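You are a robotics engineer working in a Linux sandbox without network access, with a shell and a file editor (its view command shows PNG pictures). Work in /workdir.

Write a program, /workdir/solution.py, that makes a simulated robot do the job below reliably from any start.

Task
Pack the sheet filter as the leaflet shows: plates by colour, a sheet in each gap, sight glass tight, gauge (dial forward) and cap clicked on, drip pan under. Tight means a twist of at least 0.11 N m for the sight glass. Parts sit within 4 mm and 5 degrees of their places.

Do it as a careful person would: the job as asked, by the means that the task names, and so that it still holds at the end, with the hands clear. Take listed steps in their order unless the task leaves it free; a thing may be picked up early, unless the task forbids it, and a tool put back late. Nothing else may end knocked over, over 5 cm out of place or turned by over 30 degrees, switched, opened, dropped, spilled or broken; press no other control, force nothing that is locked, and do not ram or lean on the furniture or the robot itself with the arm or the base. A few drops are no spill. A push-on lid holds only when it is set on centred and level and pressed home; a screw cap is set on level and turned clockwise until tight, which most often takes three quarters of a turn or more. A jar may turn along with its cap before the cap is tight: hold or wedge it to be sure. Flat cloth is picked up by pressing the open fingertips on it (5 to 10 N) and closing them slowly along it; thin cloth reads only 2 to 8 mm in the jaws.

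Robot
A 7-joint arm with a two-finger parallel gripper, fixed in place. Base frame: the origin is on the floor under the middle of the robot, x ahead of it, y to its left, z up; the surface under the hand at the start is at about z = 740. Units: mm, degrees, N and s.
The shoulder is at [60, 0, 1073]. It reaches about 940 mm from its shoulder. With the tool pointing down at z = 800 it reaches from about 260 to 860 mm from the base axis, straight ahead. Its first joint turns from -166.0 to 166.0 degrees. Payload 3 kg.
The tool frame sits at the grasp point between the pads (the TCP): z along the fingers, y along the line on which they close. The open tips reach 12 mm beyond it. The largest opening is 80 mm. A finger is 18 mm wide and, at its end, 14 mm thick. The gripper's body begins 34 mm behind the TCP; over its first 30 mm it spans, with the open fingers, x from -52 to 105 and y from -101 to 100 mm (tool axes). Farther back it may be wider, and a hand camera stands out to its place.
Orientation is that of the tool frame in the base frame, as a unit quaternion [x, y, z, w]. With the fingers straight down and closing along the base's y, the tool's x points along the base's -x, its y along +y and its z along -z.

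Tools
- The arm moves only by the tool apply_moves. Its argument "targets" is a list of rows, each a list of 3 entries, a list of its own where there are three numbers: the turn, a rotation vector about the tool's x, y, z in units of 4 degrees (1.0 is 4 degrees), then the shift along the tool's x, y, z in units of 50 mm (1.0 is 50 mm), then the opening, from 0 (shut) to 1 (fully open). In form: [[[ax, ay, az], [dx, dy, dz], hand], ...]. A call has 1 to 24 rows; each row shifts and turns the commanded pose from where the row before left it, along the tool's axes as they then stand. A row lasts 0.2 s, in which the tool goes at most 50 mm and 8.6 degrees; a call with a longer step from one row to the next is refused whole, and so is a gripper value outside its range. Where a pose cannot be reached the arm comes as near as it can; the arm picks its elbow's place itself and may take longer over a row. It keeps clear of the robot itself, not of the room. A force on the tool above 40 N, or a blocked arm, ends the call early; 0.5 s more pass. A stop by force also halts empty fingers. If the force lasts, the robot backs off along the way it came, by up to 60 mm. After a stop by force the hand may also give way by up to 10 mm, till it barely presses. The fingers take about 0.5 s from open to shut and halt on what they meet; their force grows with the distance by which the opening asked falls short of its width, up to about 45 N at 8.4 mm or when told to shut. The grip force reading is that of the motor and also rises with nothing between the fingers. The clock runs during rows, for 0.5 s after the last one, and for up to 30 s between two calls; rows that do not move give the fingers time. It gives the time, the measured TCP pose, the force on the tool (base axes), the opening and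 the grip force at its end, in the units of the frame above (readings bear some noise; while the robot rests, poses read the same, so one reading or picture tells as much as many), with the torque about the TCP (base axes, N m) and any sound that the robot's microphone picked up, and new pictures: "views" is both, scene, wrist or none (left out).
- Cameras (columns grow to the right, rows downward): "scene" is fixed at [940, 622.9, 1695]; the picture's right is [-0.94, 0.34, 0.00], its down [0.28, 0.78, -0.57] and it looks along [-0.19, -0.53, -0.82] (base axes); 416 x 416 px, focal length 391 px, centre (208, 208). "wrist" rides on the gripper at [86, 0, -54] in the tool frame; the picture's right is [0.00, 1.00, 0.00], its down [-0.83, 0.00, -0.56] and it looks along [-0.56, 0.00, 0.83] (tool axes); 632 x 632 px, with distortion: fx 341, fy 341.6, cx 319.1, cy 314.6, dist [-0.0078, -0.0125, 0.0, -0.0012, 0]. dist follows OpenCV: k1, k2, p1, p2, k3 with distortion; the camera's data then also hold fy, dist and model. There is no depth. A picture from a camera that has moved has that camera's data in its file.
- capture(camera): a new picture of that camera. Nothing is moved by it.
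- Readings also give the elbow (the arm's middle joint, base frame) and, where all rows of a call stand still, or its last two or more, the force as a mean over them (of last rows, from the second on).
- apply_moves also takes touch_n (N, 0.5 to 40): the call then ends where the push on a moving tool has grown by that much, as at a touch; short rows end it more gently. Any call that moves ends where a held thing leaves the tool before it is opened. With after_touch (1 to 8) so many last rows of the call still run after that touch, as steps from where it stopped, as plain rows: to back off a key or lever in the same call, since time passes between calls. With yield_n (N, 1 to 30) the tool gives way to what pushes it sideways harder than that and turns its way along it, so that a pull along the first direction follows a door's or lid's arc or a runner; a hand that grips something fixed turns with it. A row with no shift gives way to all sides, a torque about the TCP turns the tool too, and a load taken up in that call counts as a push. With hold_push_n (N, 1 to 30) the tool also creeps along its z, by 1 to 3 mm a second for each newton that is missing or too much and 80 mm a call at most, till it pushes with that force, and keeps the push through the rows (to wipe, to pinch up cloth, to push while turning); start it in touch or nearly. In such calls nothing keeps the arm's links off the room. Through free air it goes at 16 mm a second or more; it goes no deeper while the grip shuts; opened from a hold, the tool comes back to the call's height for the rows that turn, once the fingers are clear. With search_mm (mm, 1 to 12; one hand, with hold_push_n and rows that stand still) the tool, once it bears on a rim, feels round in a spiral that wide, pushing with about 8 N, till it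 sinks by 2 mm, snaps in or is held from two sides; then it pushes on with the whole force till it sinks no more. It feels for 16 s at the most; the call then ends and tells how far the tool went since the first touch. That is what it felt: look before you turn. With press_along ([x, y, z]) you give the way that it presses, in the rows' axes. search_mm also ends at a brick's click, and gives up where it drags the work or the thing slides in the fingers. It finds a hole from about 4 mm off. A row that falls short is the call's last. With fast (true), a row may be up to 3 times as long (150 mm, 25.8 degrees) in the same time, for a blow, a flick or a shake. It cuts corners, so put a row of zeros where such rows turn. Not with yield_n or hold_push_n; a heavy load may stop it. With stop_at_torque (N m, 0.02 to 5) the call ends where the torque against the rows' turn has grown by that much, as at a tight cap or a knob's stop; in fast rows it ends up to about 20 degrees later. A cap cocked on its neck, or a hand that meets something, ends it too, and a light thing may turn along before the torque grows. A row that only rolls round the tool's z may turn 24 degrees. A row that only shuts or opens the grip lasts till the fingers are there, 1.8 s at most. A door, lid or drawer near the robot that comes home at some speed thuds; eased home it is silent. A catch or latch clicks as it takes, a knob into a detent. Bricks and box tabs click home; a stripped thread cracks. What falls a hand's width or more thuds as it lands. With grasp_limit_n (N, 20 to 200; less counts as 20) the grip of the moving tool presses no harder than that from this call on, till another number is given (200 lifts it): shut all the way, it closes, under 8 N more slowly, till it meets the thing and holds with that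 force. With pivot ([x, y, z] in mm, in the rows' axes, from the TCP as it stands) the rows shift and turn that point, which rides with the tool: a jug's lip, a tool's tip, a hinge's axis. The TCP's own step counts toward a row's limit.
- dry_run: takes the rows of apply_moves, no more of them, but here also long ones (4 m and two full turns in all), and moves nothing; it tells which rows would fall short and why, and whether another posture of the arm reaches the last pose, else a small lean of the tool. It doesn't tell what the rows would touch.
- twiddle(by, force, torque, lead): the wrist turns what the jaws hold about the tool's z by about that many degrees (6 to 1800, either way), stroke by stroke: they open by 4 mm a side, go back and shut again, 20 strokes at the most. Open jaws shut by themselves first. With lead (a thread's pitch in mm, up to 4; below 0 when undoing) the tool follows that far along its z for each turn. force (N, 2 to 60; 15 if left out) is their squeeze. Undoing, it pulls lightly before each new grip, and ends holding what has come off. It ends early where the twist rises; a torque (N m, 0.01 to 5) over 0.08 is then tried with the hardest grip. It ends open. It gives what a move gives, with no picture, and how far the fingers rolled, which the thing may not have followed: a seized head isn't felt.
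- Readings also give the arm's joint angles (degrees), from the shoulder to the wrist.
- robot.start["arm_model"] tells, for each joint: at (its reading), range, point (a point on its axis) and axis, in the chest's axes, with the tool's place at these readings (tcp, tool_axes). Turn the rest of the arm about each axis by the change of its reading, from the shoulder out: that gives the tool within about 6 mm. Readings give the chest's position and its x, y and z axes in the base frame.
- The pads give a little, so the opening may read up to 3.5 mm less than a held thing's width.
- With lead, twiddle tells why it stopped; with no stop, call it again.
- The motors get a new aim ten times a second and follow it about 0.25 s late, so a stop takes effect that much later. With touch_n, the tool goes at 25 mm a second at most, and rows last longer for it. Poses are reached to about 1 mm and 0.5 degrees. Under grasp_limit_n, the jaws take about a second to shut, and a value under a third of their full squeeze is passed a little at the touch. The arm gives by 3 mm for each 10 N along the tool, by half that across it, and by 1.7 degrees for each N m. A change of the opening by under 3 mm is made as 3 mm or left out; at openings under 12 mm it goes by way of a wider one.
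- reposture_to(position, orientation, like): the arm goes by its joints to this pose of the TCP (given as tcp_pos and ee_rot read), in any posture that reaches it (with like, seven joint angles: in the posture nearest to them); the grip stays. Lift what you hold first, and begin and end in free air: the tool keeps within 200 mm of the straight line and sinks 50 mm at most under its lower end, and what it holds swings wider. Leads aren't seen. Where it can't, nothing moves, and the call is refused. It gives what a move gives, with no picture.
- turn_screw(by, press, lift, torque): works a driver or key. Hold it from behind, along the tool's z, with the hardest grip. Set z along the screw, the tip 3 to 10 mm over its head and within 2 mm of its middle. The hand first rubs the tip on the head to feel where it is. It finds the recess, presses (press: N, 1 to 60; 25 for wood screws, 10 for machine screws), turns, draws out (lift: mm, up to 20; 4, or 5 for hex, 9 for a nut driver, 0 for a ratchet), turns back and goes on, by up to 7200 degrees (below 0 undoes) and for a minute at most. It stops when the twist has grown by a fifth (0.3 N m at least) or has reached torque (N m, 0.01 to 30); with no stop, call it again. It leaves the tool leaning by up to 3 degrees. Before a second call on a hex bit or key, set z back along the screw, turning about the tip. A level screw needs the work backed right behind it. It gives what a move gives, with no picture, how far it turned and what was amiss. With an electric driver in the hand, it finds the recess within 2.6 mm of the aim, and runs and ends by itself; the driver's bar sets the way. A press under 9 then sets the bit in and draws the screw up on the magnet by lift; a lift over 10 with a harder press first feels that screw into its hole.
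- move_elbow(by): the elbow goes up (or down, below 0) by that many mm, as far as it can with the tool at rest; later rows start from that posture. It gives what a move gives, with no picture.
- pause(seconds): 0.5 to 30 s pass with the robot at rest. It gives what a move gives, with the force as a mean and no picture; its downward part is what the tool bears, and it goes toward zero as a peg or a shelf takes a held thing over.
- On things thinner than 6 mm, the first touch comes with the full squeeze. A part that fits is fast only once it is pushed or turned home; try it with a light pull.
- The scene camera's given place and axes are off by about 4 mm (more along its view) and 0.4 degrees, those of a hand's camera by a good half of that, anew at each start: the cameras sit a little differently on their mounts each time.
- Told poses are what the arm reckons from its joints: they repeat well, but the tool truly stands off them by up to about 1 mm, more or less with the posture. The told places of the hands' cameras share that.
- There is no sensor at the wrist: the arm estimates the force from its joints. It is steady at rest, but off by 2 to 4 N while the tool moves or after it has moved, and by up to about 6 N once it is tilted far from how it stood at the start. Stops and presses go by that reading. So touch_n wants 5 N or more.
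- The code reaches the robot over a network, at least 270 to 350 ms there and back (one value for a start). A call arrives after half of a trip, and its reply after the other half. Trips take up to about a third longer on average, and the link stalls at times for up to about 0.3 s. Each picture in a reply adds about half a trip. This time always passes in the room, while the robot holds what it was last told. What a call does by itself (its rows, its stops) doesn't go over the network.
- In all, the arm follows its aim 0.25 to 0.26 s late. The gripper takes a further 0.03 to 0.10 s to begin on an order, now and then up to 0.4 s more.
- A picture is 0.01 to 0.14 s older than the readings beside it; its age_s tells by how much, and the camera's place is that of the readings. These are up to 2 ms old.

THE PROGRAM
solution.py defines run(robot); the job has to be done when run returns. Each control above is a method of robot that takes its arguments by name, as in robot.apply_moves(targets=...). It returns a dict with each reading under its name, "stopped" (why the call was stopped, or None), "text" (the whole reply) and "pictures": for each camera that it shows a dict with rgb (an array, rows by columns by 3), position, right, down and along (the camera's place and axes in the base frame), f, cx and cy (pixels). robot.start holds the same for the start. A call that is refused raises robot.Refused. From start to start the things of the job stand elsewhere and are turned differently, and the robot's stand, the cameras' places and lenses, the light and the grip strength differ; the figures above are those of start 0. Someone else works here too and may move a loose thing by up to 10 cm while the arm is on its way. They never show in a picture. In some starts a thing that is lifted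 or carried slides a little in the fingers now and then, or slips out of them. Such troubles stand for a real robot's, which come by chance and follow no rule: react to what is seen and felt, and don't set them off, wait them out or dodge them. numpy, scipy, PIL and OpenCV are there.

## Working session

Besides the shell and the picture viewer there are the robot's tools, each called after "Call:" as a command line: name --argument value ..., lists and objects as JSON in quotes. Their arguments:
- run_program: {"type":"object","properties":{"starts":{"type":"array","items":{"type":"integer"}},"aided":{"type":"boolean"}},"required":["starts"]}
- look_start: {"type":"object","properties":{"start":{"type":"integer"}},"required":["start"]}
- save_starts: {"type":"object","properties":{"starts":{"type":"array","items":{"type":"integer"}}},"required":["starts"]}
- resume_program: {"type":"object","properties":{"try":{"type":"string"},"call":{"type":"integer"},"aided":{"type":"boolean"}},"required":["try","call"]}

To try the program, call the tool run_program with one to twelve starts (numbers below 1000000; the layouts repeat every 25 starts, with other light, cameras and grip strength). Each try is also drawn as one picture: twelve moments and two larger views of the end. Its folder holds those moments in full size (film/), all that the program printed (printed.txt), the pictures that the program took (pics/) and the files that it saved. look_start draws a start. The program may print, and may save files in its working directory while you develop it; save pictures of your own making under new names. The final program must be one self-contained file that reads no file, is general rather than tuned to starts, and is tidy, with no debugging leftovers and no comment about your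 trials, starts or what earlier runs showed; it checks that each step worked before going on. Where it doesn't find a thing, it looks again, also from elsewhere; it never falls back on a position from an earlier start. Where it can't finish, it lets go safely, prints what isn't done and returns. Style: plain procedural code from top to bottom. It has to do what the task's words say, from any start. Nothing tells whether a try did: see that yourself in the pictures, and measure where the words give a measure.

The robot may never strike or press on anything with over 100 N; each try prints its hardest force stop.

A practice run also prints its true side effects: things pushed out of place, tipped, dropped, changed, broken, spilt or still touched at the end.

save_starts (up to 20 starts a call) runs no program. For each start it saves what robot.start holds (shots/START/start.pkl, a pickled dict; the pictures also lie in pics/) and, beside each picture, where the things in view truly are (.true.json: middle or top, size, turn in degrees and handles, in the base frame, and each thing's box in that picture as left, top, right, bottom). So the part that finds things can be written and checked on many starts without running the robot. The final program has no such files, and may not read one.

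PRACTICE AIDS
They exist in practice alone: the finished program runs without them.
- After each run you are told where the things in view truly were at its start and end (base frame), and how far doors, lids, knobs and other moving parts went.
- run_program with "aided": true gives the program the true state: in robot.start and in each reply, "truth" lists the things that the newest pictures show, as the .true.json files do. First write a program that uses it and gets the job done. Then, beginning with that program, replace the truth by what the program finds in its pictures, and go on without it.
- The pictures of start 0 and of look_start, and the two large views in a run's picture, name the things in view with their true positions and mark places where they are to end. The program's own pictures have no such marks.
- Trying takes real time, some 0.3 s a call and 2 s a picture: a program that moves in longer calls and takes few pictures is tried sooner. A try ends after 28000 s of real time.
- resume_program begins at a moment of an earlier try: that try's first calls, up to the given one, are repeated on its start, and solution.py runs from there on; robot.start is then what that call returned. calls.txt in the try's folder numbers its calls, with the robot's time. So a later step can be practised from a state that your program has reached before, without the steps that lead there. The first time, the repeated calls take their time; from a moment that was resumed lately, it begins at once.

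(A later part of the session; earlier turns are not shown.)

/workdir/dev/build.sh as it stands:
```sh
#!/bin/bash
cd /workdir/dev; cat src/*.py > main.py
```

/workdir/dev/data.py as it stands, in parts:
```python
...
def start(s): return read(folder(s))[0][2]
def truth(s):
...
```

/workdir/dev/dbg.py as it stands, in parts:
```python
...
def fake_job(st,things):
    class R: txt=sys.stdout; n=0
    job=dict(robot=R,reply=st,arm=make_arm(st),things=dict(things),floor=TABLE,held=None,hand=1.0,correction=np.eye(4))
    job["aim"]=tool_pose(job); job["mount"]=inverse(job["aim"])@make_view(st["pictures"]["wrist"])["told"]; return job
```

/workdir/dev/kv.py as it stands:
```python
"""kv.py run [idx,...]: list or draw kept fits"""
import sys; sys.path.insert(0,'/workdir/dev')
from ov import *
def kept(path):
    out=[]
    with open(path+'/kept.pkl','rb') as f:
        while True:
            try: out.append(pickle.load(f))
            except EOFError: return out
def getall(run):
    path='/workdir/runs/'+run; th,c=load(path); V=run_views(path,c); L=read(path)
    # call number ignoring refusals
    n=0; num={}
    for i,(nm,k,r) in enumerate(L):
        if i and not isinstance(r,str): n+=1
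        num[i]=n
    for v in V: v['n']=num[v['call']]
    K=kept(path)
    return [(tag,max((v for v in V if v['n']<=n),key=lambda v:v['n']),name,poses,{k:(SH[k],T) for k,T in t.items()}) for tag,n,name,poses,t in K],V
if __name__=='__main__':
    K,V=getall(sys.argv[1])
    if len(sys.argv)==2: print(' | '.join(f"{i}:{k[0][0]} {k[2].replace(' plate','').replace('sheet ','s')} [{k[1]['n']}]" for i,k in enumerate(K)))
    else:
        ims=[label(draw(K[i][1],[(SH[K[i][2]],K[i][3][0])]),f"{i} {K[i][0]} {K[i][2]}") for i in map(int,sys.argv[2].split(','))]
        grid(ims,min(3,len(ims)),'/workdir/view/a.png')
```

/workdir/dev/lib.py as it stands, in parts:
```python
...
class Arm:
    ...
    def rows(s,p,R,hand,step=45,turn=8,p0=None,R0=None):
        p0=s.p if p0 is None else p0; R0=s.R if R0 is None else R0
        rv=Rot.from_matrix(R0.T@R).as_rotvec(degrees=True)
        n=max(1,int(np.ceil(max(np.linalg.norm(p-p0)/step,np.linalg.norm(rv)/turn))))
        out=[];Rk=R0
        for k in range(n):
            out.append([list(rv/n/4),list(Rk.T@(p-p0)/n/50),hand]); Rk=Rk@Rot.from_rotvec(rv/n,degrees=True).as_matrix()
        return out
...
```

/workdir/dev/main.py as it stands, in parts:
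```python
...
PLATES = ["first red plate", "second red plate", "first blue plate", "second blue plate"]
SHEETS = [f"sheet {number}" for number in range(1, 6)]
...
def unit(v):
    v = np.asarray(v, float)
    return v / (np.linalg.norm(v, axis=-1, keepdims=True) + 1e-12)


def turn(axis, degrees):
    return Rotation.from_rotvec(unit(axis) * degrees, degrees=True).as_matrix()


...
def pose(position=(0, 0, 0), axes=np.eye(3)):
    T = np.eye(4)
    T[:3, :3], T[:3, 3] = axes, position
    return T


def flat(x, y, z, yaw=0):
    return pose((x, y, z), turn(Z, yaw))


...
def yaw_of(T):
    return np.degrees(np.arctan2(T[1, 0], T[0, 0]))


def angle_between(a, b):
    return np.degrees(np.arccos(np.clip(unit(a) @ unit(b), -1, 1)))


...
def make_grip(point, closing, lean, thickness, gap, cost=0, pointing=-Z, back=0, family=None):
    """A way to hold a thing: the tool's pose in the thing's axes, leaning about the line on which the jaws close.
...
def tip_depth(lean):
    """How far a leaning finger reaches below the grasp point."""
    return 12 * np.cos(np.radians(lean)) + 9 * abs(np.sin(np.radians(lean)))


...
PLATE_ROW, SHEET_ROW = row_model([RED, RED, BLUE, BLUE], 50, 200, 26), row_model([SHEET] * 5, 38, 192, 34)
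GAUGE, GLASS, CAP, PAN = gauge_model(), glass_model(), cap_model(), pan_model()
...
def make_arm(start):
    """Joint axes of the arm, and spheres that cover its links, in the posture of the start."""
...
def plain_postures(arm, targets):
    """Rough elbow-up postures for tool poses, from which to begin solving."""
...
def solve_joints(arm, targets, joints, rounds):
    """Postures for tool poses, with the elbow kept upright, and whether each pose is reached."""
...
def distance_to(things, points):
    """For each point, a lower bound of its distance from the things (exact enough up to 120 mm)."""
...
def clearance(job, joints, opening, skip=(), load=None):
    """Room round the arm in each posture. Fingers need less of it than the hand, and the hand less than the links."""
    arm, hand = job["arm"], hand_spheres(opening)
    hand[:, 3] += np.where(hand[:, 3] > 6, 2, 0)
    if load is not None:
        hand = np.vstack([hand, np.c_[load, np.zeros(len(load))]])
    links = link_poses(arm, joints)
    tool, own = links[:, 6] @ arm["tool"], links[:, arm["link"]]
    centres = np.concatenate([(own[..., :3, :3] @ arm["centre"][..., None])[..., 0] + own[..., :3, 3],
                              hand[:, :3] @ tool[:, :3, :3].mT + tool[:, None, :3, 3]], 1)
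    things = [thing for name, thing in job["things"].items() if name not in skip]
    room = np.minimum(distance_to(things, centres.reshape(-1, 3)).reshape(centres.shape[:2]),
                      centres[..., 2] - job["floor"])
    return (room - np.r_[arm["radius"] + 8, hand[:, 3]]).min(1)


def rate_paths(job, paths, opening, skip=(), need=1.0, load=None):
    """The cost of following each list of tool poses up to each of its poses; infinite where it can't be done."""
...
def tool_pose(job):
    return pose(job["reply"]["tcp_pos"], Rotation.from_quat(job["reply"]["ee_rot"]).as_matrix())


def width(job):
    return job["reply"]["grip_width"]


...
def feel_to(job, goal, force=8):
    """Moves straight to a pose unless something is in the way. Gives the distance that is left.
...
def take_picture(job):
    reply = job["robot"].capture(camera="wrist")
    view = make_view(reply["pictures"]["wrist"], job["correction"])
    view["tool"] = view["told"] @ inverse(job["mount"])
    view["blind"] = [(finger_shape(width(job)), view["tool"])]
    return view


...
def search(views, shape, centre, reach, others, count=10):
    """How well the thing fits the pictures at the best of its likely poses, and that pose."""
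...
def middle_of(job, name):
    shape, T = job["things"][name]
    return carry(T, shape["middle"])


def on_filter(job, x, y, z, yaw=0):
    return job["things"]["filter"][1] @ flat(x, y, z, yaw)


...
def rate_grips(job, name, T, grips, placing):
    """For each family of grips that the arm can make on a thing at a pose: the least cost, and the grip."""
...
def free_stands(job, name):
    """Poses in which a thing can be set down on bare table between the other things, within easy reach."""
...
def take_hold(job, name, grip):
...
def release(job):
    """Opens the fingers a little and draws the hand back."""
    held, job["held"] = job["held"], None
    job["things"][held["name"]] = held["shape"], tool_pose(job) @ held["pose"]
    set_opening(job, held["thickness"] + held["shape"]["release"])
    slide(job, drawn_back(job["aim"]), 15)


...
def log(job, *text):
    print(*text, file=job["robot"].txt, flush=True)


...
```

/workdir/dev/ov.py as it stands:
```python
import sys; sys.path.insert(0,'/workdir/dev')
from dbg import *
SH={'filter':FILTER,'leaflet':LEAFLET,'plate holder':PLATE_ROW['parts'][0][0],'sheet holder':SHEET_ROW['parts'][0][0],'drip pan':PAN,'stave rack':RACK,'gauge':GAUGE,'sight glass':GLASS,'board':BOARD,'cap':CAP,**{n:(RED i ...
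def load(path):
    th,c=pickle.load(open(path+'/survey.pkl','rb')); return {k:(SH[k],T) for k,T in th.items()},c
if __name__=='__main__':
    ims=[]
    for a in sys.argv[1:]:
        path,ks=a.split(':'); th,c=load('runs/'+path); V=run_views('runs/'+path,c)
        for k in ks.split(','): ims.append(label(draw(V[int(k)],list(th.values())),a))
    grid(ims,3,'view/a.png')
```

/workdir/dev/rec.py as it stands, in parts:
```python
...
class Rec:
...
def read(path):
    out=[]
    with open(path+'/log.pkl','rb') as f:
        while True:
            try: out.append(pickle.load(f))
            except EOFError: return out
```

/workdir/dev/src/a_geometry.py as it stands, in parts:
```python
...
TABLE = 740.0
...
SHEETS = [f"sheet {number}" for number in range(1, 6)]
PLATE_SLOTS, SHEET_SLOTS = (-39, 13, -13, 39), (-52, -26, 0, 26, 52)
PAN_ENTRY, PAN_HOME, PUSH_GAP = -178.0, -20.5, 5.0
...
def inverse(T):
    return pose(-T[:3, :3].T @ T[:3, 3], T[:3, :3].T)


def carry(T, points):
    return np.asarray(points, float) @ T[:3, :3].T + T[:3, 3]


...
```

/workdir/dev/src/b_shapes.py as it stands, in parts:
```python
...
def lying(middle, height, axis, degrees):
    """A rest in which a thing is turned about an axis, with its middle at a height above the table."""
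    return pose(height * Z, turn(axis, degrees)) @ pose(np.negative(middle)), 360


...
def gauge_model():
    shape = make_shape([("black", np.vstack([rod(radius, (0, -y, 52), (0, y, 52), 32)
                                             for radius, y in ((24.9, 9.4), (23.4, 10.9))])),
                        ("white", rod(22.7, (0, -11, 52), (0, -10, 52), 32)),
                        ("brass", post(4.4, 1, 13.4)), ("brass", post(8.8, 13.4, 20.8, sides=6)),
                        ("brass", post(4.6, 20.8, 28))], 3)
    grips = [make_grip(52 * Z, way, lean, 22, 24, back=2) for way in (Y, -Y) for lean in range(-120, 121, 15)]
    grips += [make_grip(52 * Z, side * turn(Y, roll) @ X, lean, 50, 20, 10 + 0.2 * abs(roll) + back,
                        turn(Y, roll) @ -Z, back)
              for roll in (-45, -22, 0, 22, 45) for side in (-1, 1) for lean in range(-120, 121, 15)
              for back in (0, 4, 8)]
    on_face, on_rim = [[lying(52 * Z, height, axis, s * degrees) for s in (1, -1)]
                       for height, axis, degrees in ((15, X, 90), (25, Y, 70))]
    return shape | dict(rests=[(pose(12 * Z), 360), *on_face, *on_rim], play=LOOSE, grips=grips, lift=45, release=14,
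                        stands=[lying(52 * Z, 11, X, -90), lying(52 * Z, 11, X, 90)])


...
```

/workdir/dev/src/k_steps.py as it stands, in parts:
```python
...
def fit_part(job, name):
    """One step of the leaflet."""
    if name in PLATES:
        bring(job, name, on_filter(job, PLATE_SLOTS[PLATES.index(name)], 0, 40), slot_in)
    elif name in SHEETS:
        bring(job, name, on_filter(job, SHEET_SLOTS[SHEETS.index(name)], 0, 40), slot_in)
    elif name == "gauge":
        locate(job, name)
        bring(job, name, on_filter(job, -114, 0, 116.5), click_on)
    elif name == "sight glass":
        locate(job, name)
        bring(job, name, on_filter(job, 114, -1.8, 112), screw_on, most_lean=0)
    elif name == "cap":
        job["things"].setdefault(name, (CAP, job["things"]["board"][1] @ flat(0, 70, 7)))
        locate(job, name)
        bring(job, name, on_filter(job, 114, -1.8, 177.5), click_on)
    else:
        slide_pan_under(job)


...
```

```bash
cd /workdir; cat > /tmp/a.py <<'E'
import sys; sys.path.insert(0,'/workdir/dev')
from kv import *
np.set_printoptions(precision=1,suppress=True,linewidth=200)
for s in (0,1,14):
    K,V=getall(f'020_start{s}'); st=read(f'/workdir/runs/020_start{s}')[0][2]
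    job=fake_job(st,K[-1][4]); name='gauge'; shape,T=job['things'][name]; arm=job['arm']; G=shape['grips']
    tools=T@np.array([g['pose'] for g in G]); tilt=np.degrees(np.arccos(-tools[:,2,2]))
    q,ok=solve_joints(arm,tools,plain_postures(arm,tools),30)
    ok&=tilt<70
    print(s,T[:3,3],'reach',ok.sum(),'of',(tilt<70).sum()); rows=[]
    for k in np.flatnonzero(ok):
        per={n:clearance(job|dict(things={n:t},floor=0),q[k:k+1],G[k]['opening'])[0] for n,t in job['things'].items() if n!=name}
        per['floor']=clearance(job|dict(things={}),q[k:k+1],G[k]['opening'])[0]
        n=min(per,key=per.get); rows.append((round(per[n],1),n,round(tilt[k]),G[k]['thickness'],G[k]['cost'],q[k].round()))
    for r in sorted(rows,key=lambda r:-r[0])[:5]: print('  ',*r)
print(arm['limits'].T)
E
python3 /tmp/a.py
```

```text
0 [837.6 452.5 752. ] reach 8 of 288
   -20.1 leaflet 52 50 27.0 [  28.   81.    9.   47.   16.    1. -144.]
   -20.1 leaflet 52 50 27.0 [28. 81.  9. 47. 16.  1. 36.]
   -24.6 leaflet 52 50 23.0 [  29.   83.    7.   43.   18.    3. -145.]
   -24.6 leaflet 52 50 23.0 [29. 83.  7. 43. 18.  3. 35.]
   -35.1 leaflet 60 50 23.0 [ 41.  88. -29.  42.  -0.  -5. -92.]
1 [786.  361.7 749.6] reach 131 of 210
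   -0.4 board 3 50 22.4 [  29.   72.   -0.   49.   -1.   62. -151.]
   -0.4 board 3 50 22.4 [29. 72. -0. 49. -1. 62. 29.]
   -0.5 sight glass 3 50 27.0 [ 29.  72.  -0.  49.  -1.  62. -84.]
   -2.8 sight glass 3 50 23.0 [ 29.  72.  -0.  49.  -1.  62. -84.]
   -3.6 stave rack 16 50 27.0 [ 33.  76.  -0.  41. -17.  69. -75.]
14 [ 975.4 -146.9  757.9] reach 12 of 210
   -26.0 sight glass 45 50 27.0 [ -8.  81.   4.  46.  39.  12. -51.]
   -26.3 sight glass 59 50 18.0 [ -6.  83.  -1.  41. -87.  26. -75.]
   -26.5 sight glass 45 50 22.4 [ -6.  81.  -5.  49. -20.   6.  30.]
   -26.5 sight glass 45 50 22.4 [  -6.   81.   -5.   49.  -20.    6. -150.]
   -27.8 sight glass 45 50 18.4 [ -7.  83.  -4.  46. -20.   8.  29.]
[[-164.  -99. -164.    6. -164.  -33. -209.]
 [ 164.   99.  164.  174.  164.  179.  119.]]
```

```bash
cd /workdir; cat > /tmp/a.py <<'E'
import sys; sys.path.insert(0,'/workdir/dev')
from ov import *
FO=pickle.load(open('/workdir/dev/found.pkl','rb'))
for s in range(25):
    st=start(s); sh=make_arm(st)['point'][0]; sh=make_arm(st)['point'][1]; tr=truth(s); o=[]
    for n,k,S in (('pressure gauge','gauge',GAUGE),('sight glass','glass',GLASS),('vent cap','cap',CAP),('drip pan','pan',PAN)):
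        c=np.array(tr[n][0]['centre']) if n in tr else carry(FO[s][k],S['middle'])
        o.append(f"{k} {np.linalg.norm(c-sh):.0f} t{tr[n][0]['tilt'] if n in tr else '?'}")
    F=FO[s]['filter']; print(s,sh.round(),*o,'entry',np.linalg.norm(carry(F,(0,-259,20))-sh).round(),'home',np.linalg.norm(carry(F,(0,-120,20))-sh).round())
E
python3 /tmp/a.py
```

```text
0 [  60.   -0. 1073.] gauge 944 t0 glass 902 t86 cap 861 t0 pan 856 t0 entry 945.0 home 816.0
1 [  60.    0. 1073.] gauge 849 t90 glass 771 t0 cap 752 t0 pan 771 t0 entry 897.0 home 768.0
2 [  60.    0. 1073.] gauge 652 t0 glass 751 t90 cap 800 t0 pan 665 t0 entry 469.0 home 578.0
3 [  60.   -0. 1073.] gauge 792 t0 glass 744 t90 cap 695 t0 pan 664 t0 entry 812.0 home 688.0
4 [  60.    0. 1073.] gauge 821 t0 glass 773 t0 cap 750 t0 pan 738 t0 entry 858.0 home 733.0
5 [  60.   -0. 1073.] gauge 878 t0 glass 828 t0 cap 796 t0 pan 796 t0 entry 875.0 home 749.0
6 [  60.    0. 1073.] gauge 799 t0 glass 739 t0 cap 699 t0 pan 667 t0 entry 804.0 home 680.0
7 [  60.   -0. 1073.] gauge 945 t0 glass 904 t93 cap 871 t0 pan 817 t0 entry 884.0 home 760.0
8 [  60.   -0. 1073.] gauge 923 t0 glass 872 t90 cap 841 t0 pan 811 t0 entry 905.0 home 778.0
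9 [  60.    0. 1073.] gauge 673 t91 glass 772 t69 cap 798 t0 pan 655 t0 entry 469.0 home 579.0
10 [  60.   -0. 1073.] gauge 895 t0 glass 849 t0 cap 831 t0 pan 773 t0 entry 857.0 home 732.0
11 [  60.    0. 1073.] gauge 917 t92 glass 893 t0 cap 862 t0 pan 915 t0 entry 968.0 home 839.0
12 [  60.    0. 1073.] gauge 893 t0 glass 822 t0 cap 770 t0 pan 708 t0 entry 910.0 home 781.0
13 [  60.    0. 1073.] gauge 838 t0 glass 830 t90 cap 803 t0 pan 759 t0 entry 835.0 home 715.0
14 [  60.    0. 1073.] gauge 948 t90 glass 883 t0 cap 847 t0 pan 808 t0 entry 874.0 home 749.0
15 [  60.   -0. 1073.] gauge 797 t0 glass 743 t0 cap 710 t0 pan 743 t0 entry 895.0 home 766.0
16 [  60.    0. 1073.] gauge 736 t0 glass 671 t0 cap 625 t0 pan 706 t0 entry 854.0 home 728.0
17 [  60.   -0. 1073.] gauge 789 t0 glass 733 t86 cap 717 t0 pan 778 t0 entry 894.0 home 766.0
18 [  60.    0. 1073.] gauge 790 t90 glass 729 t0 cap 666 t0 pan 695 t0 entry 864.0 home 737.0
19 [  60.    0. 1073.] gauge 761 t85 glass 886 t0 cap 871 t0 pan 831 t0 entry 950.0 home 822.0
20 [  60.    0. 1073.] gauge 754 t0 glass 797 t0 cap 853 t0 pan 664 t0 entry 465.0 home 575.0
21 [  60.   -0. 1073.] gauge 833 t0 glass 779 t90 cap 738 t0 pan 768 t0 entry 848.0 home 721.0
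22 [  60.    0. 1073.] gauge 884 t0 glass 832 t90 cap 783 t0 pan 839 t0 entry 958.0 home 828.0
23 [  60.    0. 1073.] gauge 732 t86 glass 788 t0 cap 842 t0 pan 662 t0 entry 484.0 home 590.0
24 [  60.    0. 1073.] gauge 905 t0 glass 859 t90 cap 846 t0 pan 799 t0 entry 835.0 home 715.0
```

```bash
cd /workdir; cat > dev/kin.py <<'E'
"""Kinematic rehearsal of the whole job on the 25 layouts, with perfect sight"""
import sys,io,time,os; sys.path.insert(0,'/workdir/dev')
from ov import *
import main as M
FO=pickle.load(open('/workdir/dev/found.pkl','rb'))
def layout(s):
    f=f'/workdir/dev/surveys/{s}.pkl'; d=FO[s]
    if os.path.exists(f): th={k:(SH[k],T) for k,T in pickle.load(open(f,'rb'))[0].items()}
    else:
        th={n:(SH[n],d[k]) for n,k in (('filter','filter'),('leaflet','leaflet'),('drip pan','pan'),('stave rack','rack'),('gauge','gauge'),('sight glass','glass'),('board','board'))}
        for row,k,names in ((PLATE_ROW,'plates',['plate holder']+PLATES),(SHEET_ROW,'sheets',['sheet holder']+SHEETS)):
            for n,(shape,pl) in zip(names,row['parts']): th[n]=shape,d[k]@pl@flat(0,0,0,180*(angle_between(d[k][:3,0],d['filter'][:3,0])>90))
    th.setdefault('cap',(CAP,d['cap'])); tr=truth(s)
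    for n,k in (('pressure gauge','gauge'),('sight glass','sight glass'),('vent cap','cap')):
        if n in tr:
            t=tr[n][0]; S,T=th[k]
            if t['tilt']<3: T=flat(0,0,0,t['yaw'] if k!='gauge' or abs((t['yaw']-yaw_of(T)+180)%360-180)<90 else t['yaw']+180)
            th[k]=S,pose(np.array(t['centre'])-carry(T,S['middle']))@T
    return th
E
cat > /tmp/a.py <<'E'
import sys; sys.path.insert(0,'/workdir/dev')
from kin import *
np.set_printoptions(precision=1,suppress=True,linewidth=200)
G=[make_grip((0,0,52),side*turn(Y,roll)@X,lean,50,14,back,turn(Y,roll)@-Z,back) for roll in range(-130,131,10) for side in(-1,1) for lean in range(-90,91,8) for back in (8,12)]
G+=[make_grip((0,0,52),way,lean,22,14,back,back=back) for way in (Y,-Y) for lean in range(-120,121,8) for back in (10,20)]
for s in (0,7,8,10,11,12,14,24,1):
    th=layout(s); job=fake_job(start(s),th); name='gauge'; shape,T=job['things'][name]; arm=job['arm']
    tools=T@np.array([g['pose'] for g in G]); tilt=np.degrees(np.arccos(-tools[:,2,2])); ids=np.flatnonzero(tilt<80); tools=tools[ids]
    q,ok=solve_joints(arm,tools,plain_postures(arm,tools),30); ids=ids[ok]; q=q[ok]
    for label_,skip in (('all',()),('no glass',('sight glass',))):
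      best=[]
      for op in (64,36):
        m=np.array([G[k]['opening']==op for k in ids])
        if m.any():
            c=clearance(job,q[m],op,skip=(name,*skip)); j=c.argmax(); k=ids[m][j]; qq=q[m][j:j+1]
            per={n:clearance(job|dict(things={n:t},floor=0),qq,op)[0] for n,t in th.items() if n!=name and n not in skip}
            best.append(f"{c[j]:.1f} {min(per,key=per.get)} tilt {tilt[k]:.0f} back {G[k]['cost']} q4 {qq[0,3]:.0f} n>0 {(c>0).sum()}")
      print(s,label_,best)
E
python3 /tmp/a.py
```

```text
0 all ['-2.2 leaflet tilt 44 back 12 q4 47 n>0 0']
0 no glass ['-2.2 leaflet tilt 44 back 12 q4 47 n>0 0']
7 all ['-13.9 leaflet tilt 53 back 12 q4 48 n>0 0']
7 no glass ['-13.9 leaflet tilt 53 back 12 q4 48 n>0 0']
8 all ['32.4 board tilt 37 back 12 q4 58 n>0 79', '9.9 leaflet tilt 56 back 20 q4 48 n>0 4']
8 no glass ['32.4 board tilt 37 back 12 q4 58 n>0 97', '9.9 leaflet tilt 56 back 20 q4 48 n>0 4']
10 all ['29.6 sight glass tilt 21 back 12 q4 52 n>0 86', '29.0 sight glass tilt 24 back 20 q4 50 n>0 19']
10 no glass ['46.5 board tilt 24 back 12 q4 57 n>0 157', '47.0 filter tilt 32 back 20 q4 58 n>0 19']
11 all ['-4.0 leaflet tilt 36 back 12 q4 52 n>0 0']
11 no glass ['-4.0 leaflet tilt 36 back 12 q4 52 n>0 0']
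12 all ['19.6 sight glass tilt 17 back 12 q4 46 n>0 96']
12 no glass ['47.0 filter tilt 22 back 8 q4 58 n>0 168']
14 all ['-20.9 sight glass tilt 32 back 12 q4 40 n>0 0']
14 no glass ['4.5 board tilt 48 back 12 q4 46 n>0 5']
24 all ['39.2 drip pan tilt 31 back 12 q4 52 n>0 106', '31.9 sight glass tilt 24 back 20 q4 47 n>0 10']
24 no glass ['39.2 drip pan tilt 31 back 12 q4 52 n>0 119', '44.1 drip pan tilt 32 back 20 q4 57 n>0 10']
1 all ['9.3 board tilt 3 back 12 q4 49 n>0 31']
1 no glass ['9.3 board tilt 3 back 12 q4 49 n>0 122']
```

```bash
cd /workdir; cat > dev/wrap.py <<'E'
"""dev wrapper: cached surveys, resuming"""
import sys,os,glob,pickle,time; sys.path.insert(0,'/workdir/dev')
import main
from rec import Rec,read
real=main.survey; real_fit=main.fit_part
def go(robot,seed=True,resume=None,first=None,extra=None):
    t=time.time(); rec=Rec(robot)
    def survey(job):
        s=os.getcwd().split('start')[-1].split('_')[0]; f=f'/workdir/dev/surveys/{s}.pkl'
        if resume:
            import ov,kv
            path='/workdir/runs/'+resume[0]; th=[k for k in kv.kept(path) if k[1]<=resume[1]][-1][4]
            job['correction']=pickle.load(open(path+'/survey.pkl','rb'))[1]; job['things']={k:(ov.SH[k],T) for k,T in th.items()}; job['floor']=740
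            job['reply']=[r for n,k,r in read(path) if not isinstance(r,str) and 'joint angles' in r and r['t']<=robot.start['t']][-1]
            job['aim']=main.tool_pose(job); job['hand']=main.width(job)/80
        elif seed and os.path.exists(f):
            import ov
            th,job['correction']=pickle.load(open(f,'rb')); job['things']={k:(ov.SH[k],T) for k,T in th.items()}; job['floor']=740
        else: real(job)
        for g in ([] if resume else [f])+['survey.pkl']: pickle.dump(({k:v[1] for k,v in job['things'].items()},job['correction']),open(g,'wb'))
        if extra: extra(job)
    state=dict(on=first is None)
    def fit_part(job,name):
        state['on']|=name==first
        if state['on']: real_fit(job,name)
    if resume:
        rec.start=read('/workdir/runs/'+resume[0])[0][2]; rec.f=open('log.pkl','wb'); pickle.dump(('start',{},rec.start),rec.f)
    main.survey=survey; main.fit_part=fit_part
    main.run(rec); print(round(time.time()-t))
E
cat > solution.py <<'E'
import sys; sys.path.insert(0,'/workdir/dev')
from wrap import *
from main import *
def extra(job):
    B=job['things']['board'][0]
    B.update(grips=[make_grip((0,y,2+tip_depth(lean)),way,lean,55.6,16) for y in (-95,-40,35,60,92) for way in (X,-X) for lean in range(-45,46,15)],lift=30,release=14)
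    T=job['things']['board'][1]
    c,g=min(rate_grips(job,'board',T,B['grips'],False).values(),key=lambda p:p[0]); log(job,c,g)
    take_hold(job,'board',g)
    d=-40*unit((middle_of(job,'gauge')-job['arm']['point'][0])*(1,1,0))
    print(feel_to(job,pose(d)@job['aim'],20),job['reply']['ft_force'])
    release(job); take_picture(job)
def run(robot): go(robot,first='none',extra=extra)
E
```

```text
(no output)
```

Call:
run_program --starts '[0]'

```text
start 0: the program crashed; ended at 0 s after 0 calls; force stops 0; side effects: none; picture: runs/021_start0/film.png
truly, at the start (base frame, mm): inlet plate middle [532.0, -252.0, 813.0], turned 98.0 degrees; outlet plate middle [518.0, -153.0, 813.0], turned 98.0 degrees; inlet plate middle [525.0, -203.0, 813.0], turned 98.0 degrees; outlet plate middle [510.0, -104.0, 813.0], turned 98.0 degrees; filter sheet middle [809.0, -257.0, 810.0], turned 77.0 degrees; filter sheet middle [818.0, -220.0, 810.0], turned 77.0 degrees; filter sheet middle [826.0, -183.0, 810.0], turned 77.0 degrees; filter sheet middle [834.0, -146.0, 810.0], turned 77.0 degrees; filter sheet middle [842.0, -109.0, 810.0], turned 77.0 degrees; drip pan middle [791.0, 313.0, 755.0], turned 76.0 degrees; pressure gauge middle [838.0, 453.0, 790.0], turned 76.0 degrees; sight glass middle [775.0, 454.0, 763.0], turned 151.0 degrees; vent cap middle [695.0, 489.0, 757.0], turned 76.0 degrees; leaflet middle [450.0, 321.0, 873.0], turned 92.0 degrees; oak stave middle [652.0, 581.0, 800.0], turned 90.0 degrees
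truly, at the end (base frame, mm): inlet plate middle [532.0, -252.0, 813.0], turned 98.0 degrees; outlet plate middle [518.0, -153.0, 813.0], turned 98.0 degrees; inlet plate middle [525.0, -203.0, 813.0], turned 98.0 degrees; outlet plate middle [510.0, -104.0, 813.0], turned 98.0 degrees; filter sheet middle [809.0, -257.0, 810.0], turned 77.0 degrees; filter sheet middle [818.0, -220.0, 810.0], turned 77.0 degrees; filter sheet middle [826.0, -183.0, 810.0], turned 77.0 degrees; filter sheet middle [834.0, -146.0, 810.0], turned 77.0 degrees; filter sheet middle [842.0, -109.0, 810.0], turned 77.0 degrees; drip pan middle [791.0, 313.0, 755.0], turned 76.0 degrees; pressure gauge middle [838.0, 453.0, 790.0], turned 76.0 degrees; sight glass middle [775.0, 454.0, 763.0], turned 151.0 degrees; vent cap middle [695.0, 489.0, 757.0], turned 76.0 degrees; leaflet middle [450.0, 321.0, 873.0], turned 92.0 degrees; oak stave middle [652.0, 581.0, 800.0], turned 90.0 degrees
Traceback (most recent call last):
  File "solution.py", line 13, in run
    def run(robot): go(robot,first='none',extra=extra)
                    ~~^^^^^^^^^^^^^^^^^^^^^^^^^^^^^^^^
  File "/workdir/dev/wrap.py", line 29, in go
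    main.run(rec); print(round(time.time()-t))
    ~~~~~~~~^^^^^
  File "/workdir/dev/main.py", line 1336, in run
    survey(job)
    ~~~~~~^^^^^
  File "/workdir/dev/wrap.py", line 21, in survey
    if extra: extra(job)
              ~~~~~^^^^^
  File "solution.py", line 8, in extra
    c,g=min(rate_grips(job,'board',T,B['grips'],False).values(),key=lambda p:p[0]); log(job,c,g)
        ~~~^^^^^^^^^^^^^^^^^^^^^^^^^^^^^^^^^^^^^^^^^^^^^^^^^^^^^^^^^^^^^^^^^^^^^^^
ValueError: min() iterable argument is empty
```

```bash
cd /workdir; cat >> dev/kin.py <<'E'
class Refused(Exception): pass
class Fake:
    Refused=Refused
    def __init__(s,st):
        s.start=st; s.arm=make_arm(st); s.q=np.array(st['joint angles'],float); s.w=80.; s.txt=io.StringIO(); s.n=0; s.job=None; s.worst=99
        s.T=pose(st['tcp_pos'],Rotation.from_quat(st['ee_rot']).as_matrix())
    def reply(s,**k):
        s.n+=1
        return {'tcp_pos':s.T[:3,3].tolist(),'ee_rot':Rotation.from_matrix(s.T[:3,:3]).as_quat().tolist(),'grip_width':s.w,'joint angles':s.q.tolist(),'stopped':None,'heard':'snap'}|k
    def apply_moves(s,targets,**o):
        for r,d,h in targets:
            s.T=s.T@pose(np.array(d)*50,Rotation.from_rotvec(np.array(r)*4,degrees=True).as_matrix())
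            q,ok=solve_joints(s.arm,s.T[None],s.q[None],14); s.q=q[0]
            if not ok[0]: print('SHORT',s.T[:3,3].round(),s.q.round(),file=s.txt)
            s.w=max(h*80,s.thick) if h==0 else h*80
        return s.reply()
    def reposture_to(s,position,orientation,like):
        s.T=pose(position,Rotation.from_quat(orientation).as_matrix()); s.q=np.array(like); return s.reply()
    def twiddle(s,**k): s.w=40; return s.reply(stopped='torque')
def rehearse(s,th=None,first=None,verbose=False):
    th=th or layout(s); R=Fake(start(s)); R.thick=0; t=time.time(); out=[]
    def survey(job): job['things']=dict(th); job['floor']=TABLE; R.job=job
    def take_hold(job,name,grip): R.thick=grip['thickness']; return TH(job,name,grip)
    def fit_part(job,name):
        if first and name not in first:
            if name in PLATES: job['things'][name]=SH[name],on_filter(job,PLATE_SLOTS[PLATES.index(name)],0,40)
            if name in SHEETS: job['things'][name]=SH[name],on_filter(job,SHEET_SLOTS[SHEETS.index(name)],0,40)
            return
        FP(job,name)
    M.survey=survey; M.take_hold=take_hold; M.fit_part=fit_part; M.confirm=lambda *a,**k:True; M.look_in_hand=lambda job:None
    M.take_picture=lambda job:dict(eye=M.tool_pose(job)@job['mount']); M.height_over=lambda *a:4; M.print=lambda *a,**k:print(*a,**({'file':R.txt}|k))
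    M.run(R); txt=R.txt.getvalue()
    if verbose: return txt
    import re
    seen=[]
    for l in txt.split('\n'):
        m=re.match(r'plan (.*): direct (\S+) best (\S+) of (\d+)',l)
        if m and (float(m[3])>150 or m[2]!=m[3]): l=f'{m[1]} {m[2]}/{m[3]}'
        elif l.startswith('stroke'): l=l[7:l.index(' grip')].replace(' to ','>')
        elif not l.startswith(('TROUBLE','Stopped','SHORT','room')): continue
        if l not in seen: seen.append(l)
    return f"{s}: "+'; '.join(seen)[:330]+f' ({time.time()-t:.0f}s)'
TH,FP=M.take_hold,M.fit_part
LATE=['gauge','sight glass','cap','drip pan']
def one(a): return rehearse(a[0],first=a[1])
if __name__=='__main__':
    from multiprocessing import Pool
    ss=range(25) if sys.argv[1]=='all' else map(int,sys.argv[1].split(','))
    first=LATE if 'late' in sys.argv else None
    if 'v' in sys.argv: print(rehearse(list(ss)[0],first=first,verbose=True))
    else:
        with Pool(2) as p:
            for r in p.imap(one,[(s,first) for s in ss]): print(r,flush=True)
E
python3 - <<'E'
p='/workdir/dev/src/'
def sub(f,a,b):
    s=open(p+f).read(); assert s.count(a)==1,(f,a,s.count(a)); open(p+f,'w').write(s.replace(a,b))
sub('k_steps.py','PLATES.index(name)], 0, 40)','PLATES.index(name)], SLOT_Y, 40)')
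sub('k_steps.py','SHEETS.index(name)], 0, 40)','SHEETS.index(name)], SLOT_Y, 40)')
sub('a_geometry.py','PLATE_SLOTS, SHEET_SLOTS = (-39, 13, -13, 39), (-52, -26, 0, 26, 52)','PLATE_SLOTS, SHEET_SLOTS, SLOT_Y = (-39, 13, -13, 39), (-52, -26, 0, 26, 52), -1.6')
E
cat > dev/ed.py <<'E'
p='/workdir/dev/src/'
import glob
def sub(a,b):
    hits=[f for f in glob.glob(p+'*.py') if a in open(f).read()]; assert len(hits)==1,(a,hits)
    s=open(hits[0]).read(); assert s.count(a)==1,(a,s.count(a)); open(hits[0],'w').write(s.replace(a,b))
def func(name,new):
    """replace a whole top-level function"""
    import re
    for f in glob.glob(p+'*.py'):
        s=open(f).read(); m=re.search(r'^def '+name+r'\(.*?(?=\n\n\n|\n\n# ---|\Z)',s,re.S|re.M)
        if m: open(f,'w').write(s[:m.start()]+new.strip('\n')+('\n' if m.end()==len(s) else '')+s[m.end():]); return
    raise KeyError(name)
E
dev/build.sh; export OMP_NUM_THREADS=1 OPENBLAS_NUM_THREADS=1; time python3 dev/kin.py all
```

```text
0: gauge inf/inf; TROUBLE there is no way to hold the gauge; Stopped: there is no way to hold the gauge. Not done: gauge, sight glass, cap, drip pan. (3s)
1: gauge inf/inf; TROUBLE there is no way to hold the gauge; Stopped: there is no way to hold the gauge. Not done: gauge, sight glass, cap, drip pan. (4s)multiprocessing.pool.RemoteTraceback: 
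"""
Traceback (most recent call last):
  File "/workdir/dev/kin.py", line 64, in one
    def one(a): return rehearse(a[0],first=a[1])
                       ~~~~~~~~^^^^^^^^^^^^^^^^^
  File "/workdir/dev/kin.py", line 40, in rehearse
    th=th or layout(s); R=Fake(start(s)); R.thick=0; t=time.time(); out=[]
             ~~~~~~^^^
  File "/workdir/dev/kin.py", line 10, in layout
    th={n:(SH[n],d[k]) for n,k in (('filter','filter'),('leaflet','leaflet'),('drip pan','pan'),('stave rack','rack'),('gauge','gauge'),('sight glass','glass'),('board','board'))}
                 ~^^^
KeyError: 'glass'
"""

The above exception was the direct cause of the following exception:

Traceback (most recent call last):
  File "/workdir/dev/kin.py", line 72, in <module>
    for r in p.imap(one,[(s,first) for s in ss]): print(r,flush=True)
             ~~~~~~^^^^^^^^^^^^^^^^^^^^^^^^^^^^^
KeyError: 'glass'

real	0m4.152s
user	0m7.572s
sys	0m0.059s
```

```bash
cd /workdir; python3 - <<'E'
s=open('dev/kin.py').read()
s=s.replace("th={n:(SH[n],d[k]) for","th={n:(SH[n],d.get(k,lying(33*Z,20,X,90)[0])) for").replace("(CAP,d['cap'])","(CAP,d.get('cap',np.eye(4)))")
s=s.replace("            th[k]=S,pose(np.array","            elif abs(angle_between(T[:3,2],Z)-t['tilt'])>8: T=flat(0,0,0,t['yaw'])@pose(axes=turn(X,t['tilt'])); print('guessed',s,k)\n            th[k]=S,pose(np.array")
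open('dev/kin.py','w').write(s)
E
export OMP_NUM_THREADS=1 OPENBLAS_NUM_THREADS=1; time python3 dev/kin.py all | sed -E 's/Stopped: .*Not done/STOP/; s/there is //'
```

```text
0: gauge inf/inf; TROUBLE no way to hold the gauge; STOP: gauge, sight glass, cap, drip pan. (3s)
1: gauge inf/inf; TROUBLE no way to hold the gauge; STOP: gauge, sight glass, cap, drip pan. (4s)
2: STOP: gauge, sight glass, cap, drip pan. (5s)
3: STOP: gauge, sight glass, cap, drip pan. (5s)
4: STOP: gauge, sight glass, cap, drip pan. (5s)
5: STOP: gauge, sight glass, cap, drip pan. (5s)
6: STOP: gauge, sight glass, cap, drip pan. (5s)
7: gauge inf/inf; TROUBLE no way to hold the gauge; STOP: gauge, sight glass, cap, drip pan. (4s)
8: STOP: gauge, sight glass, cap, drip pan. (5s)
9: gauge 160/160; STOP: gauge, sight glass, cap, drip pan. (9s)
10: second blue plate inf/inf; TROUBLE no way to hold the second blue plate; STOP: second blue plate, sheet 1, sheet 2, sheet 3, sheet 4, sheet 5, gauge, sight glass, cap, drip pan. (2s)
11: gauge inf/inf; TROUBLE no way to hold the gauge; STOP: gauge, sight glass, cap, drip pan. (3s)
12: STOP: gauge, sight glass, cap, drip pan. (5s)
13: STOP: gauge, sight glass, cap, drip pan. (5s)
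14: gauge inf/inf; TROUBLE no way to hold the gauge; STOP: gauge, sight glass, cap, drip pan. (4s)
15: STOP: gauge, sight glass, cap, drip pan. (5s)
16: STOP: gauge, sight glass, cap, drip pan. (5s)
17: STOP: gauge, sight glass, cap, drip pan. (5s)
18: gauge inf/219; STOP: gauge, sight glass, cap, drip pan. (8s)
19: gauge inf/inf; TROUBLE no way to hold the gauge; STOP: gauge, sight glass, cap, drip pan. (23s)
20: STOP: gauge, sight glass, cap, drip pan. (5s)
21: STOP: gauge, sight glass, cap, drip pan. (5s)
22: STOP: gauge, sight glass, cap, drip pan. (4s)
23: gauge inf/inf; TROUBLE no way to hold the gauge; STOP: gauge, sight glass, cap, drip pan. (23s)
24: STOP: gauge, sight glass, cap, drip pan. (5s)
real	1m27.609s
user	2m37.112s
sys	0m0.167s
```

```bash
cd /workdir; python3 - <<'E'
import sys; sys.path.insert(0,'dev')
from ed import *
sub('''    grips += [make_grip(52 * Z, side * turn(Y, roll) @ X, lean, 50, 20, 10 + 0.2 * abs(roll) + back,
                        turn(Y, roll) @ -Z, back)
              for roll in (-45, -22, 0, 22, 45) for side in (-1, 1) for lean in range(-120, 121, 15)
              for back in (0, 4, 8)]''','''    grips += [make_grip(52 * Z, side * turn(Y, roll) @ X, lean, 50, 14, 10 + 0.2 * abs(roll) + 3 * back,
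                        turn(Y, roll) @ -Z, back)
              for roll in range(-52, 53, 13) for side in (-1, 1) for lean in range(-140, 141, 10) for back in (2, 7, 12)]''')
sub('arm["radius"] + 8','arm["radius"] + 3')
s=open('dev/kin.py').read()
s=s.replace("M.height_over=lambda *a:4;","M.click_on=M.screw_on=M.set_down;")
open('dev/kin.py','w').write(s)
E
dev/build.sh; export OMP_NUM_THREADS=1 OPENBLAS_NUM_THREADS=1; cat > dev/kin.sh <<'E'
#!/bin/bash
cd /workdir; dev/build.sh; OMP_NUM_THREADS=1 OPENBLAS_NUM_THREADS=1 python3 dev/kin.py "$@" | sed -E 's/Stopped: .*Not done.*\./STOP/; s/there is //g; s/sight //g; s/TROUBLE/T/g'
E
chmod +x dev/kin.sh; time dev/kin.sh all late
```

```text
0: gauge 222/222; glass inf/271; glass inf/134; drip pan inf/148; -178>-163; -163>-148; -148>-134; -134>-119; -119>-104; -104>-99; T no room to move the drip pan on; STOP (21s)
1: gauge inf/284; gauge 152/152; -178>-109; -109>-55; -55>-20 (20s)
2: glass inf/205; glass inf/146; T no free way for the arm; drip pan inf/inf; T no way to hold the drip pan; STOP (13s)
3: glass inf/197; glass inf/144; -178>-20 (7s)
4: -178>-99; -99>-20 (3s)
5: -178>-99; -99>-20 (3s)
6: -178>-20 (3s)
7: gauge inf/inf; T no way to hold the gauge; STOP (3s)
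8: glass inf/209; glass inf/152; -178>-144; -144>-114; -114>-99; -99>-30; -30>-20 (7s)
9: gauge 164/164; glass inf/126; -178>-20 (16s)
10: -178>-99; -99>-20 (3s)
11: gauge inf/inf; T no way to hold the gauge; STOP (3s)
12: -178>-134; -134>-99; -99>-60; -60>-20 (7s)
13: glass inf/205; glass inf/133; -178>-50; -50>-20 (8s)
14: gauge inf/inf; T no way to hold the gauge; STOP (3s)
15: -178>-129; -129>-60; -60>-20 (3s)
16: -178>-99; -99>-20 (3s)
17: glass inf/211; glass inf/133; -178>-104; -104>-35; -35>-20 (7s)
18: gauge inf/251; gauge 151/151; -178>-99; -99>-20 (21s)
19: gauge inf/inf; T no way to hold the gauge; STOP (54s)
20: T no free way for the arm; -178>-20 (8s)
21: glass inf/187; glass inf/127; -178>-60; -60>-20 (6s)
22: glass inf/212; glass inf/140; drip pan inf/158; T no room to move the drip pan on; STOP (12s)
23: gauge inf/266; gauge inf/256; STOP (56s)
24: glass inf/inf; T no way to hold the glass; STOP (12s)
real	2m48.274s
user	5m0.195s
sys	0m2.037s
```

```bash
cd /workdir; cat > /tmp/a.py <<'E'
import sys; sys.path.insert(0,'/workdir/dev')
from kin import *
def full(s):
    job=fake_job(start(s),layout(s))
    for n,x in zip(PLATES+SHEETS,PLATE_SLOTS+SHEET_SLOTS): job['things'][n]=SH[n],on_filter(job,x,SLOT_Y,40)
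    for n,p in (('gauge',(-114,0,116.5)),('sight glass',(114,-1.8,112)),('cap',(114,-1.8,177.5))): job['things'][n]=SH[n],on_filter(job,*p)
    return job
if __name__=='__main__':
  ys=np.arange(-270,-90,3.)
  for s in (0,11,19,22):
    for kind in ('full','empty'):
        job=full(s) if kind=='full' else fake_job(start(s),layout(s)); F=job['things']['filter'][1]; out=[]
        for x,z in ((-51,10),(51,10),(0,8),(0,19)):
            r=[]
            for lean in (-20,-10,-5,0,5,10):
                ok=np.zeros(len(ys),bool)
                for way in (X,-X):
                    P=np.array([[F@make_grip((x,y,z+tip_depth(lean)),way,lean*way[0],0,0)['pose']] for y in ys])
                    ok|=np.isfinite(rate_paths(job,P,14,('drip pan',),1.5)[:,0])
                if ok.any(): r.append(f"{lean}:{-ys[ok].min():.0f}-{-ys[ok].max():.0f}")
            out.append(f"x{x}z{z} "+' '.join(r))
        print(s,kind,' | '.join(out))
E
cp /tmp/a.py dev/panmap.py; python3 /tmp/a.py
```

```text
0 full x-51z10 -5:180-156 0:165-138 5:147-135 10:129-129 | x51z10 5:135-135 | x0z8 -5:177-162 0:162-135 5:144-123 10:126-117 | x0z19 -10:195-180 -5:180-150 0:162-129 5:144-123 10:126-120
0 empty x-51z10 -10:198-153 -5:180-144 0:165-138 5:147-135 10:129-129 | x51z10 -10:186-153 -5:171-144 0:153-138 5:135-135 | x0z8 -10:192-141 -5:177-129 0:162-126 5:144-123 10:126-117 | x0z19 -10:195-141 -5:180-135 0:162-129 5:144-123 10:126-120
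11 full x-51z10 -5:159-156 0:141-138 | x51z10  | x0z8 0:135-129 | x0z19 -5:153-141 0:135-129
11 empty x-51z10  | x51z10 -10:156-153 | x0z8 -10:147-141 -5:144-129 0:135-126 | x0z19 -10:147-141 -5:144-135 0:135-129
19 full x-51z10 -5:177-156 0:162-138 5:144-135 | x51z10  | x0z8 -5:171-162 0:153-132 5:138-123 10:120-117 | x0z19 -10:189-177 -5:171-141 0:156-129 5:138-123 10:120-120
19 empty x-51z10 -10:192-153 -5:177-144 0:162-138 5:144-135 | x51z10 -10:177-153 -5:159-144 0:144-138 | x0z8 -10:186-141 -5:171-129 0:153-126 5:138-123 10:120-117 | x0z19 -10:189-141 -5:171-135 0:156-129 5:138-123 10:120-120
22 full x-51z10 -5:165-150 0:147-138 | x51z10  | x0z8 -5:162-162 0:147-135 5:129-123 | x0z19 -10:180-177 -5:165-150 0:147-129 5:132-123
22 empty x-51z10 -10:180-153 -5:165-144 0:147-138 | x51z10 -10:174-153 -5:159-144 0:144-138 | x0z8 -10:177-141 -5:162-129 0:147-126 5:129-123 | x0z19 -10:180-141 -5:165-135 0:147-129 5:132-123
```

```bash
cd /workdir; cat > dev/why.py <<'E'
import sys; sys.path.insert(0,'/workdir/dev')
from panmap import *
np.set_printoptions(precision=1,suppress=True,linewidth=200)
def why(job,name,T,top=3,grips=None):
    shape=job['things'][name][0]; G=grips or shape['grips']; arm=job['arm']; tools=T@np.array([g['pose'] for g in G]); tilt=np.degrees(np.arccos(np.clip(-tools[:,2,2],-1,1)))
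    q,ok=solve_joints(arm,tools,plain_postures(arm,tools),30); ok&=tilt<70; ids=np.flatnonzero(ok); c=np.full(len(G),-99.)
    op=np.array([g['opening'] for g in G])
    for o in np.unique(op[ids]): m=ids[op[ids]==o]; c[m]=clearance(job,q[m],o,(name,))
    print('  ',name,'reach',len(ids),'clear',(c>1).sum())
    for k in np.argsort(-c)[:top]:
        per={n:clearance(job|dict(things={n:t},floor=0),q[k:k+1],op[k])[0] for n,t in job['things'].items() if n!=name}; per['floor']=clearance(job|dict(things={}),q[k:k+1],op[k])[0]
        print('     ',round(c[k],1),min(per,key=per.get),'tilt',round(tilt[k]),'lean',G[k]['lean'],G[k]['pose'][:3,3].round(),'q4',round(q[k,3]))
def show(job,names):
    F=job['things']['filter'][1]; print('robot',carry(inverse(F),job['arm']['point'][1])[:2].round(),*[f"{n} {carry(inverse(F),middle_of(job,n)).round()} y{yaw_of(inverse(F)@job['things'][n][1]):.0f} z{(inverse(F)@job['things'][n][1])[:3,2]}" for n in names])
E
cat > /tmp/a.py <<'E'
import sys; sys.path.insert(0,'/workdir/dev')
from why import *
for s in range(25):
    job=full(s); F=job['things']['filter'][1]; P=carry(F@flat(0,PAN_ENTRY,0),PAN['at'])
    d={n:distance_to([job['things'][n]],P).min() for n in ('sheet holder','plate holder','leaflet','board')}; n=min(d,key=d.get)
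    if d[n]<25: print(s,n,round(d[n]),end='; ')
print()
job=full(2); show(job,['sheet holder','drip pan']); why(job,'drip pan',on_filter(job,0,PAN_ENTRY,0),2); why(job,'drip pan',job['things']['drip pan'][1],2)
job=fake_job(start(10),layout(10)); show(job,['second blue plate','leaflet','sheet holder']); why(job,'second blue plate',job['things']['second blue plate'][1],2)
for s,n in ((19,'gauge'),(23,'gauge'),(11,'gauge'),(24,'sight glass')):
    job=fake_job(start(s),layout(s)); show(job,[n,'board']); why(job,n,job['things'][n][1],2); print('   stands',[carry(inverse(job['things']['filter'][1]),carry(T,SH[n]['middle']))[:2].round() for T in free_stands(job,n)[::12 if n=='gauge' else 7]])
E
python3 /tmp/a.py
```

```text
2 sheet holder -12; 6 sheet holder 19; 8 sheet holder -11; 9 sheet holder 22; 18 sheet holder 14; 
robot [  65. -602.] sheet holder [-139. -177.   17.] y-8 z[0. 0. 1.] drip pan [164. -26.  15.] y-5 z[0. 0. 1.]
   drip pan reach 204 clear 51
      6.7 floor tilt 30 lean 30 [  0. -81.  21.] q4 143
      6.7 floor tilt 30 lean 30 [  0. -81.  21.] q4 143
   drip pan reach 238 clear 35
      6.6 floor tilt 20 lean 20 [  0. -81.  20.] q4 144
      6.6 floor tilt 20 lean 20 [  0. -81.  20.] q4 144
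robot [-135.  528.] second blue plate [-88. 241.  73.] y29 z[0. 0. 1.] leaflet [192. 221. 132.] y6 z[0. 0. 1.] sheet holder [-284. -103.   17.] y21 z[0. 0. 1.]
   second blue plate reach 12 clear 0
      -11.3 leaflet tilt 20 lean 20 [  0.   0. 121.] q4 163
      -11.3 leaflet tilt 20 lean 20 [  0.   0. 121.] q4 163
robot [-135.  628.] gauge [274.  66.  24.] y120 z[ 0.5 -0.8  0.2] board [380. -36.  12.] y-27 z[0. 0. 1.]
   gauge reach 38 clear 3
      11.5 drip pan tilt 21 lean 60 [ 2.  0. 53.] q4 51
      6.6 sight glass tilt 21 lean 60 [ 2.  0. 53.] q4 51
   stands [array([-170.,   65.]), array([ -5., 140.]), array([310.,  20.]), array([-320.,  140.])]
robot [-134. -602.] gauge [ 315. -118.   16.] y174 z[0.1 1.  0.1] board [346. -52.  12.] y9 z[0. 0. 1.]
   gauge reach 452 clear 61
      8.9 sight glass tilt 9 lean 90 [ 0. 12. 52.] q4 103
      8.7 board tilt 13 lean 100 [-1. 12. 50.] q4 107
   stands [array([  10., -130.]), array([-50., 170.]), array([190.,  65.]), array([ 280., -100.])]
robot [-142.  646.] gauge [314. -84.  16.] y-31 z[-0.5 -0.9 -0. ] board [377. -26.  12.] y-19 z[0. 0. 1.]
   gauge reach 68 clear 0
      -10.9 sight glass tilt 26 lean 110 [-3. 11. 49.] q4 46
      -10.9 sight glass tilt 26 lean 110 [-3. 11. 49.] q4 46
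   stands [array([235.,  35.]), array([  10., -145.]), array([-305.,  -10.]), array([145.,  65.])]
robot [-235.  478.] sight glass [363. -55.  24.] y154 z[ 0.4  0.9 -0. ] board [372. -74.  12.] y169 z[0. 0. 1.]
   sight glass reach 76 clear 12
      7.4 board tilt 1 lean 90 [ 0.  4. 61.] q4 40
      6.7 floor tilt 15 lean 90 [1. 4. 7.] q4 62
   stands [array([-50., 185.]), array([  -5., -145.]), array([ 115., -145.]), array([160.,  50.])]
```

```bash
cd /workdir; cat > /tmp/a.py <<'E'
import sys; sys.path.insert(0,'/workdir/dev')
from why import *
G=[make_grip((0,y,2+tip_depth(lean)),way,lean,55.6,16) for y in (-95,-40,35,60,92) for way in (X,-X) for lean in range(-45,46,15)]
for s in (0,7,14):
    job=fake_job(start(s),layout(s)); show(job,['board','stave rack','drip pan']); why(job,'board',job['things']['board'][1],3,G)
E
python3 /tmp/a.py
```

```text
robot [-85. 628.] board [386. -80.  12.] y-14 z[0. 0. 1.] stave rack [580.  -3.  55.] y-0 z[0. 0. 1.] drip pan [ 228. -102.   15.] y-14 z[0. 0. 1.]
   board reach 18 clear 0
      -1.8 stave rack tilt 0 lean 0 [ 0. 92. 14.] q4 43
      -1.8 stave rack tilt 0 lean 0 [ 0. 92. 14.] q4 43
      -10.9 leaflet tilt 30 lean 30 [ 0. 60. 17.] q4 61
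robot [-193.  545.] board [ 351. -116.   12.] y167 z[0. 0. 1.] stave rack [584.  -5.  55.] y-1 z[0. 0. 1.] drip pan [215. -87.  15.] y9 z[0. 0. 1.]
   board reach 10 clear 3
      2.8 floor tilt 45 lean 45 [  0. -40.  17.] q4 50
      2.4 floor tilt 15 lean 15 [  0. -95.  16.] q4 54
      2.4 floor tilt 15 lean 15 [  0. -95.  16.] q4 54
robot [-143.  545.] board [ 376. -113.   12.] y-1 z[0. 0. 1.] stave rack [580.  -4.  55.] y0 z[0. 0. 1.] drip pan [ 167. -128.   15.] y-35 z[0. 0. 1.]
   board reach 21 clear 3
      2.4 floor tilt 15 lean 15 [ 0. 35. 16.] q4 55
      2.4 floor tilt 15 lean 15 [ 0. 92. 16.] q4 74
      2.0 floor tilt 0 lean 0 [ 0. 92. 14.] q4 60
```

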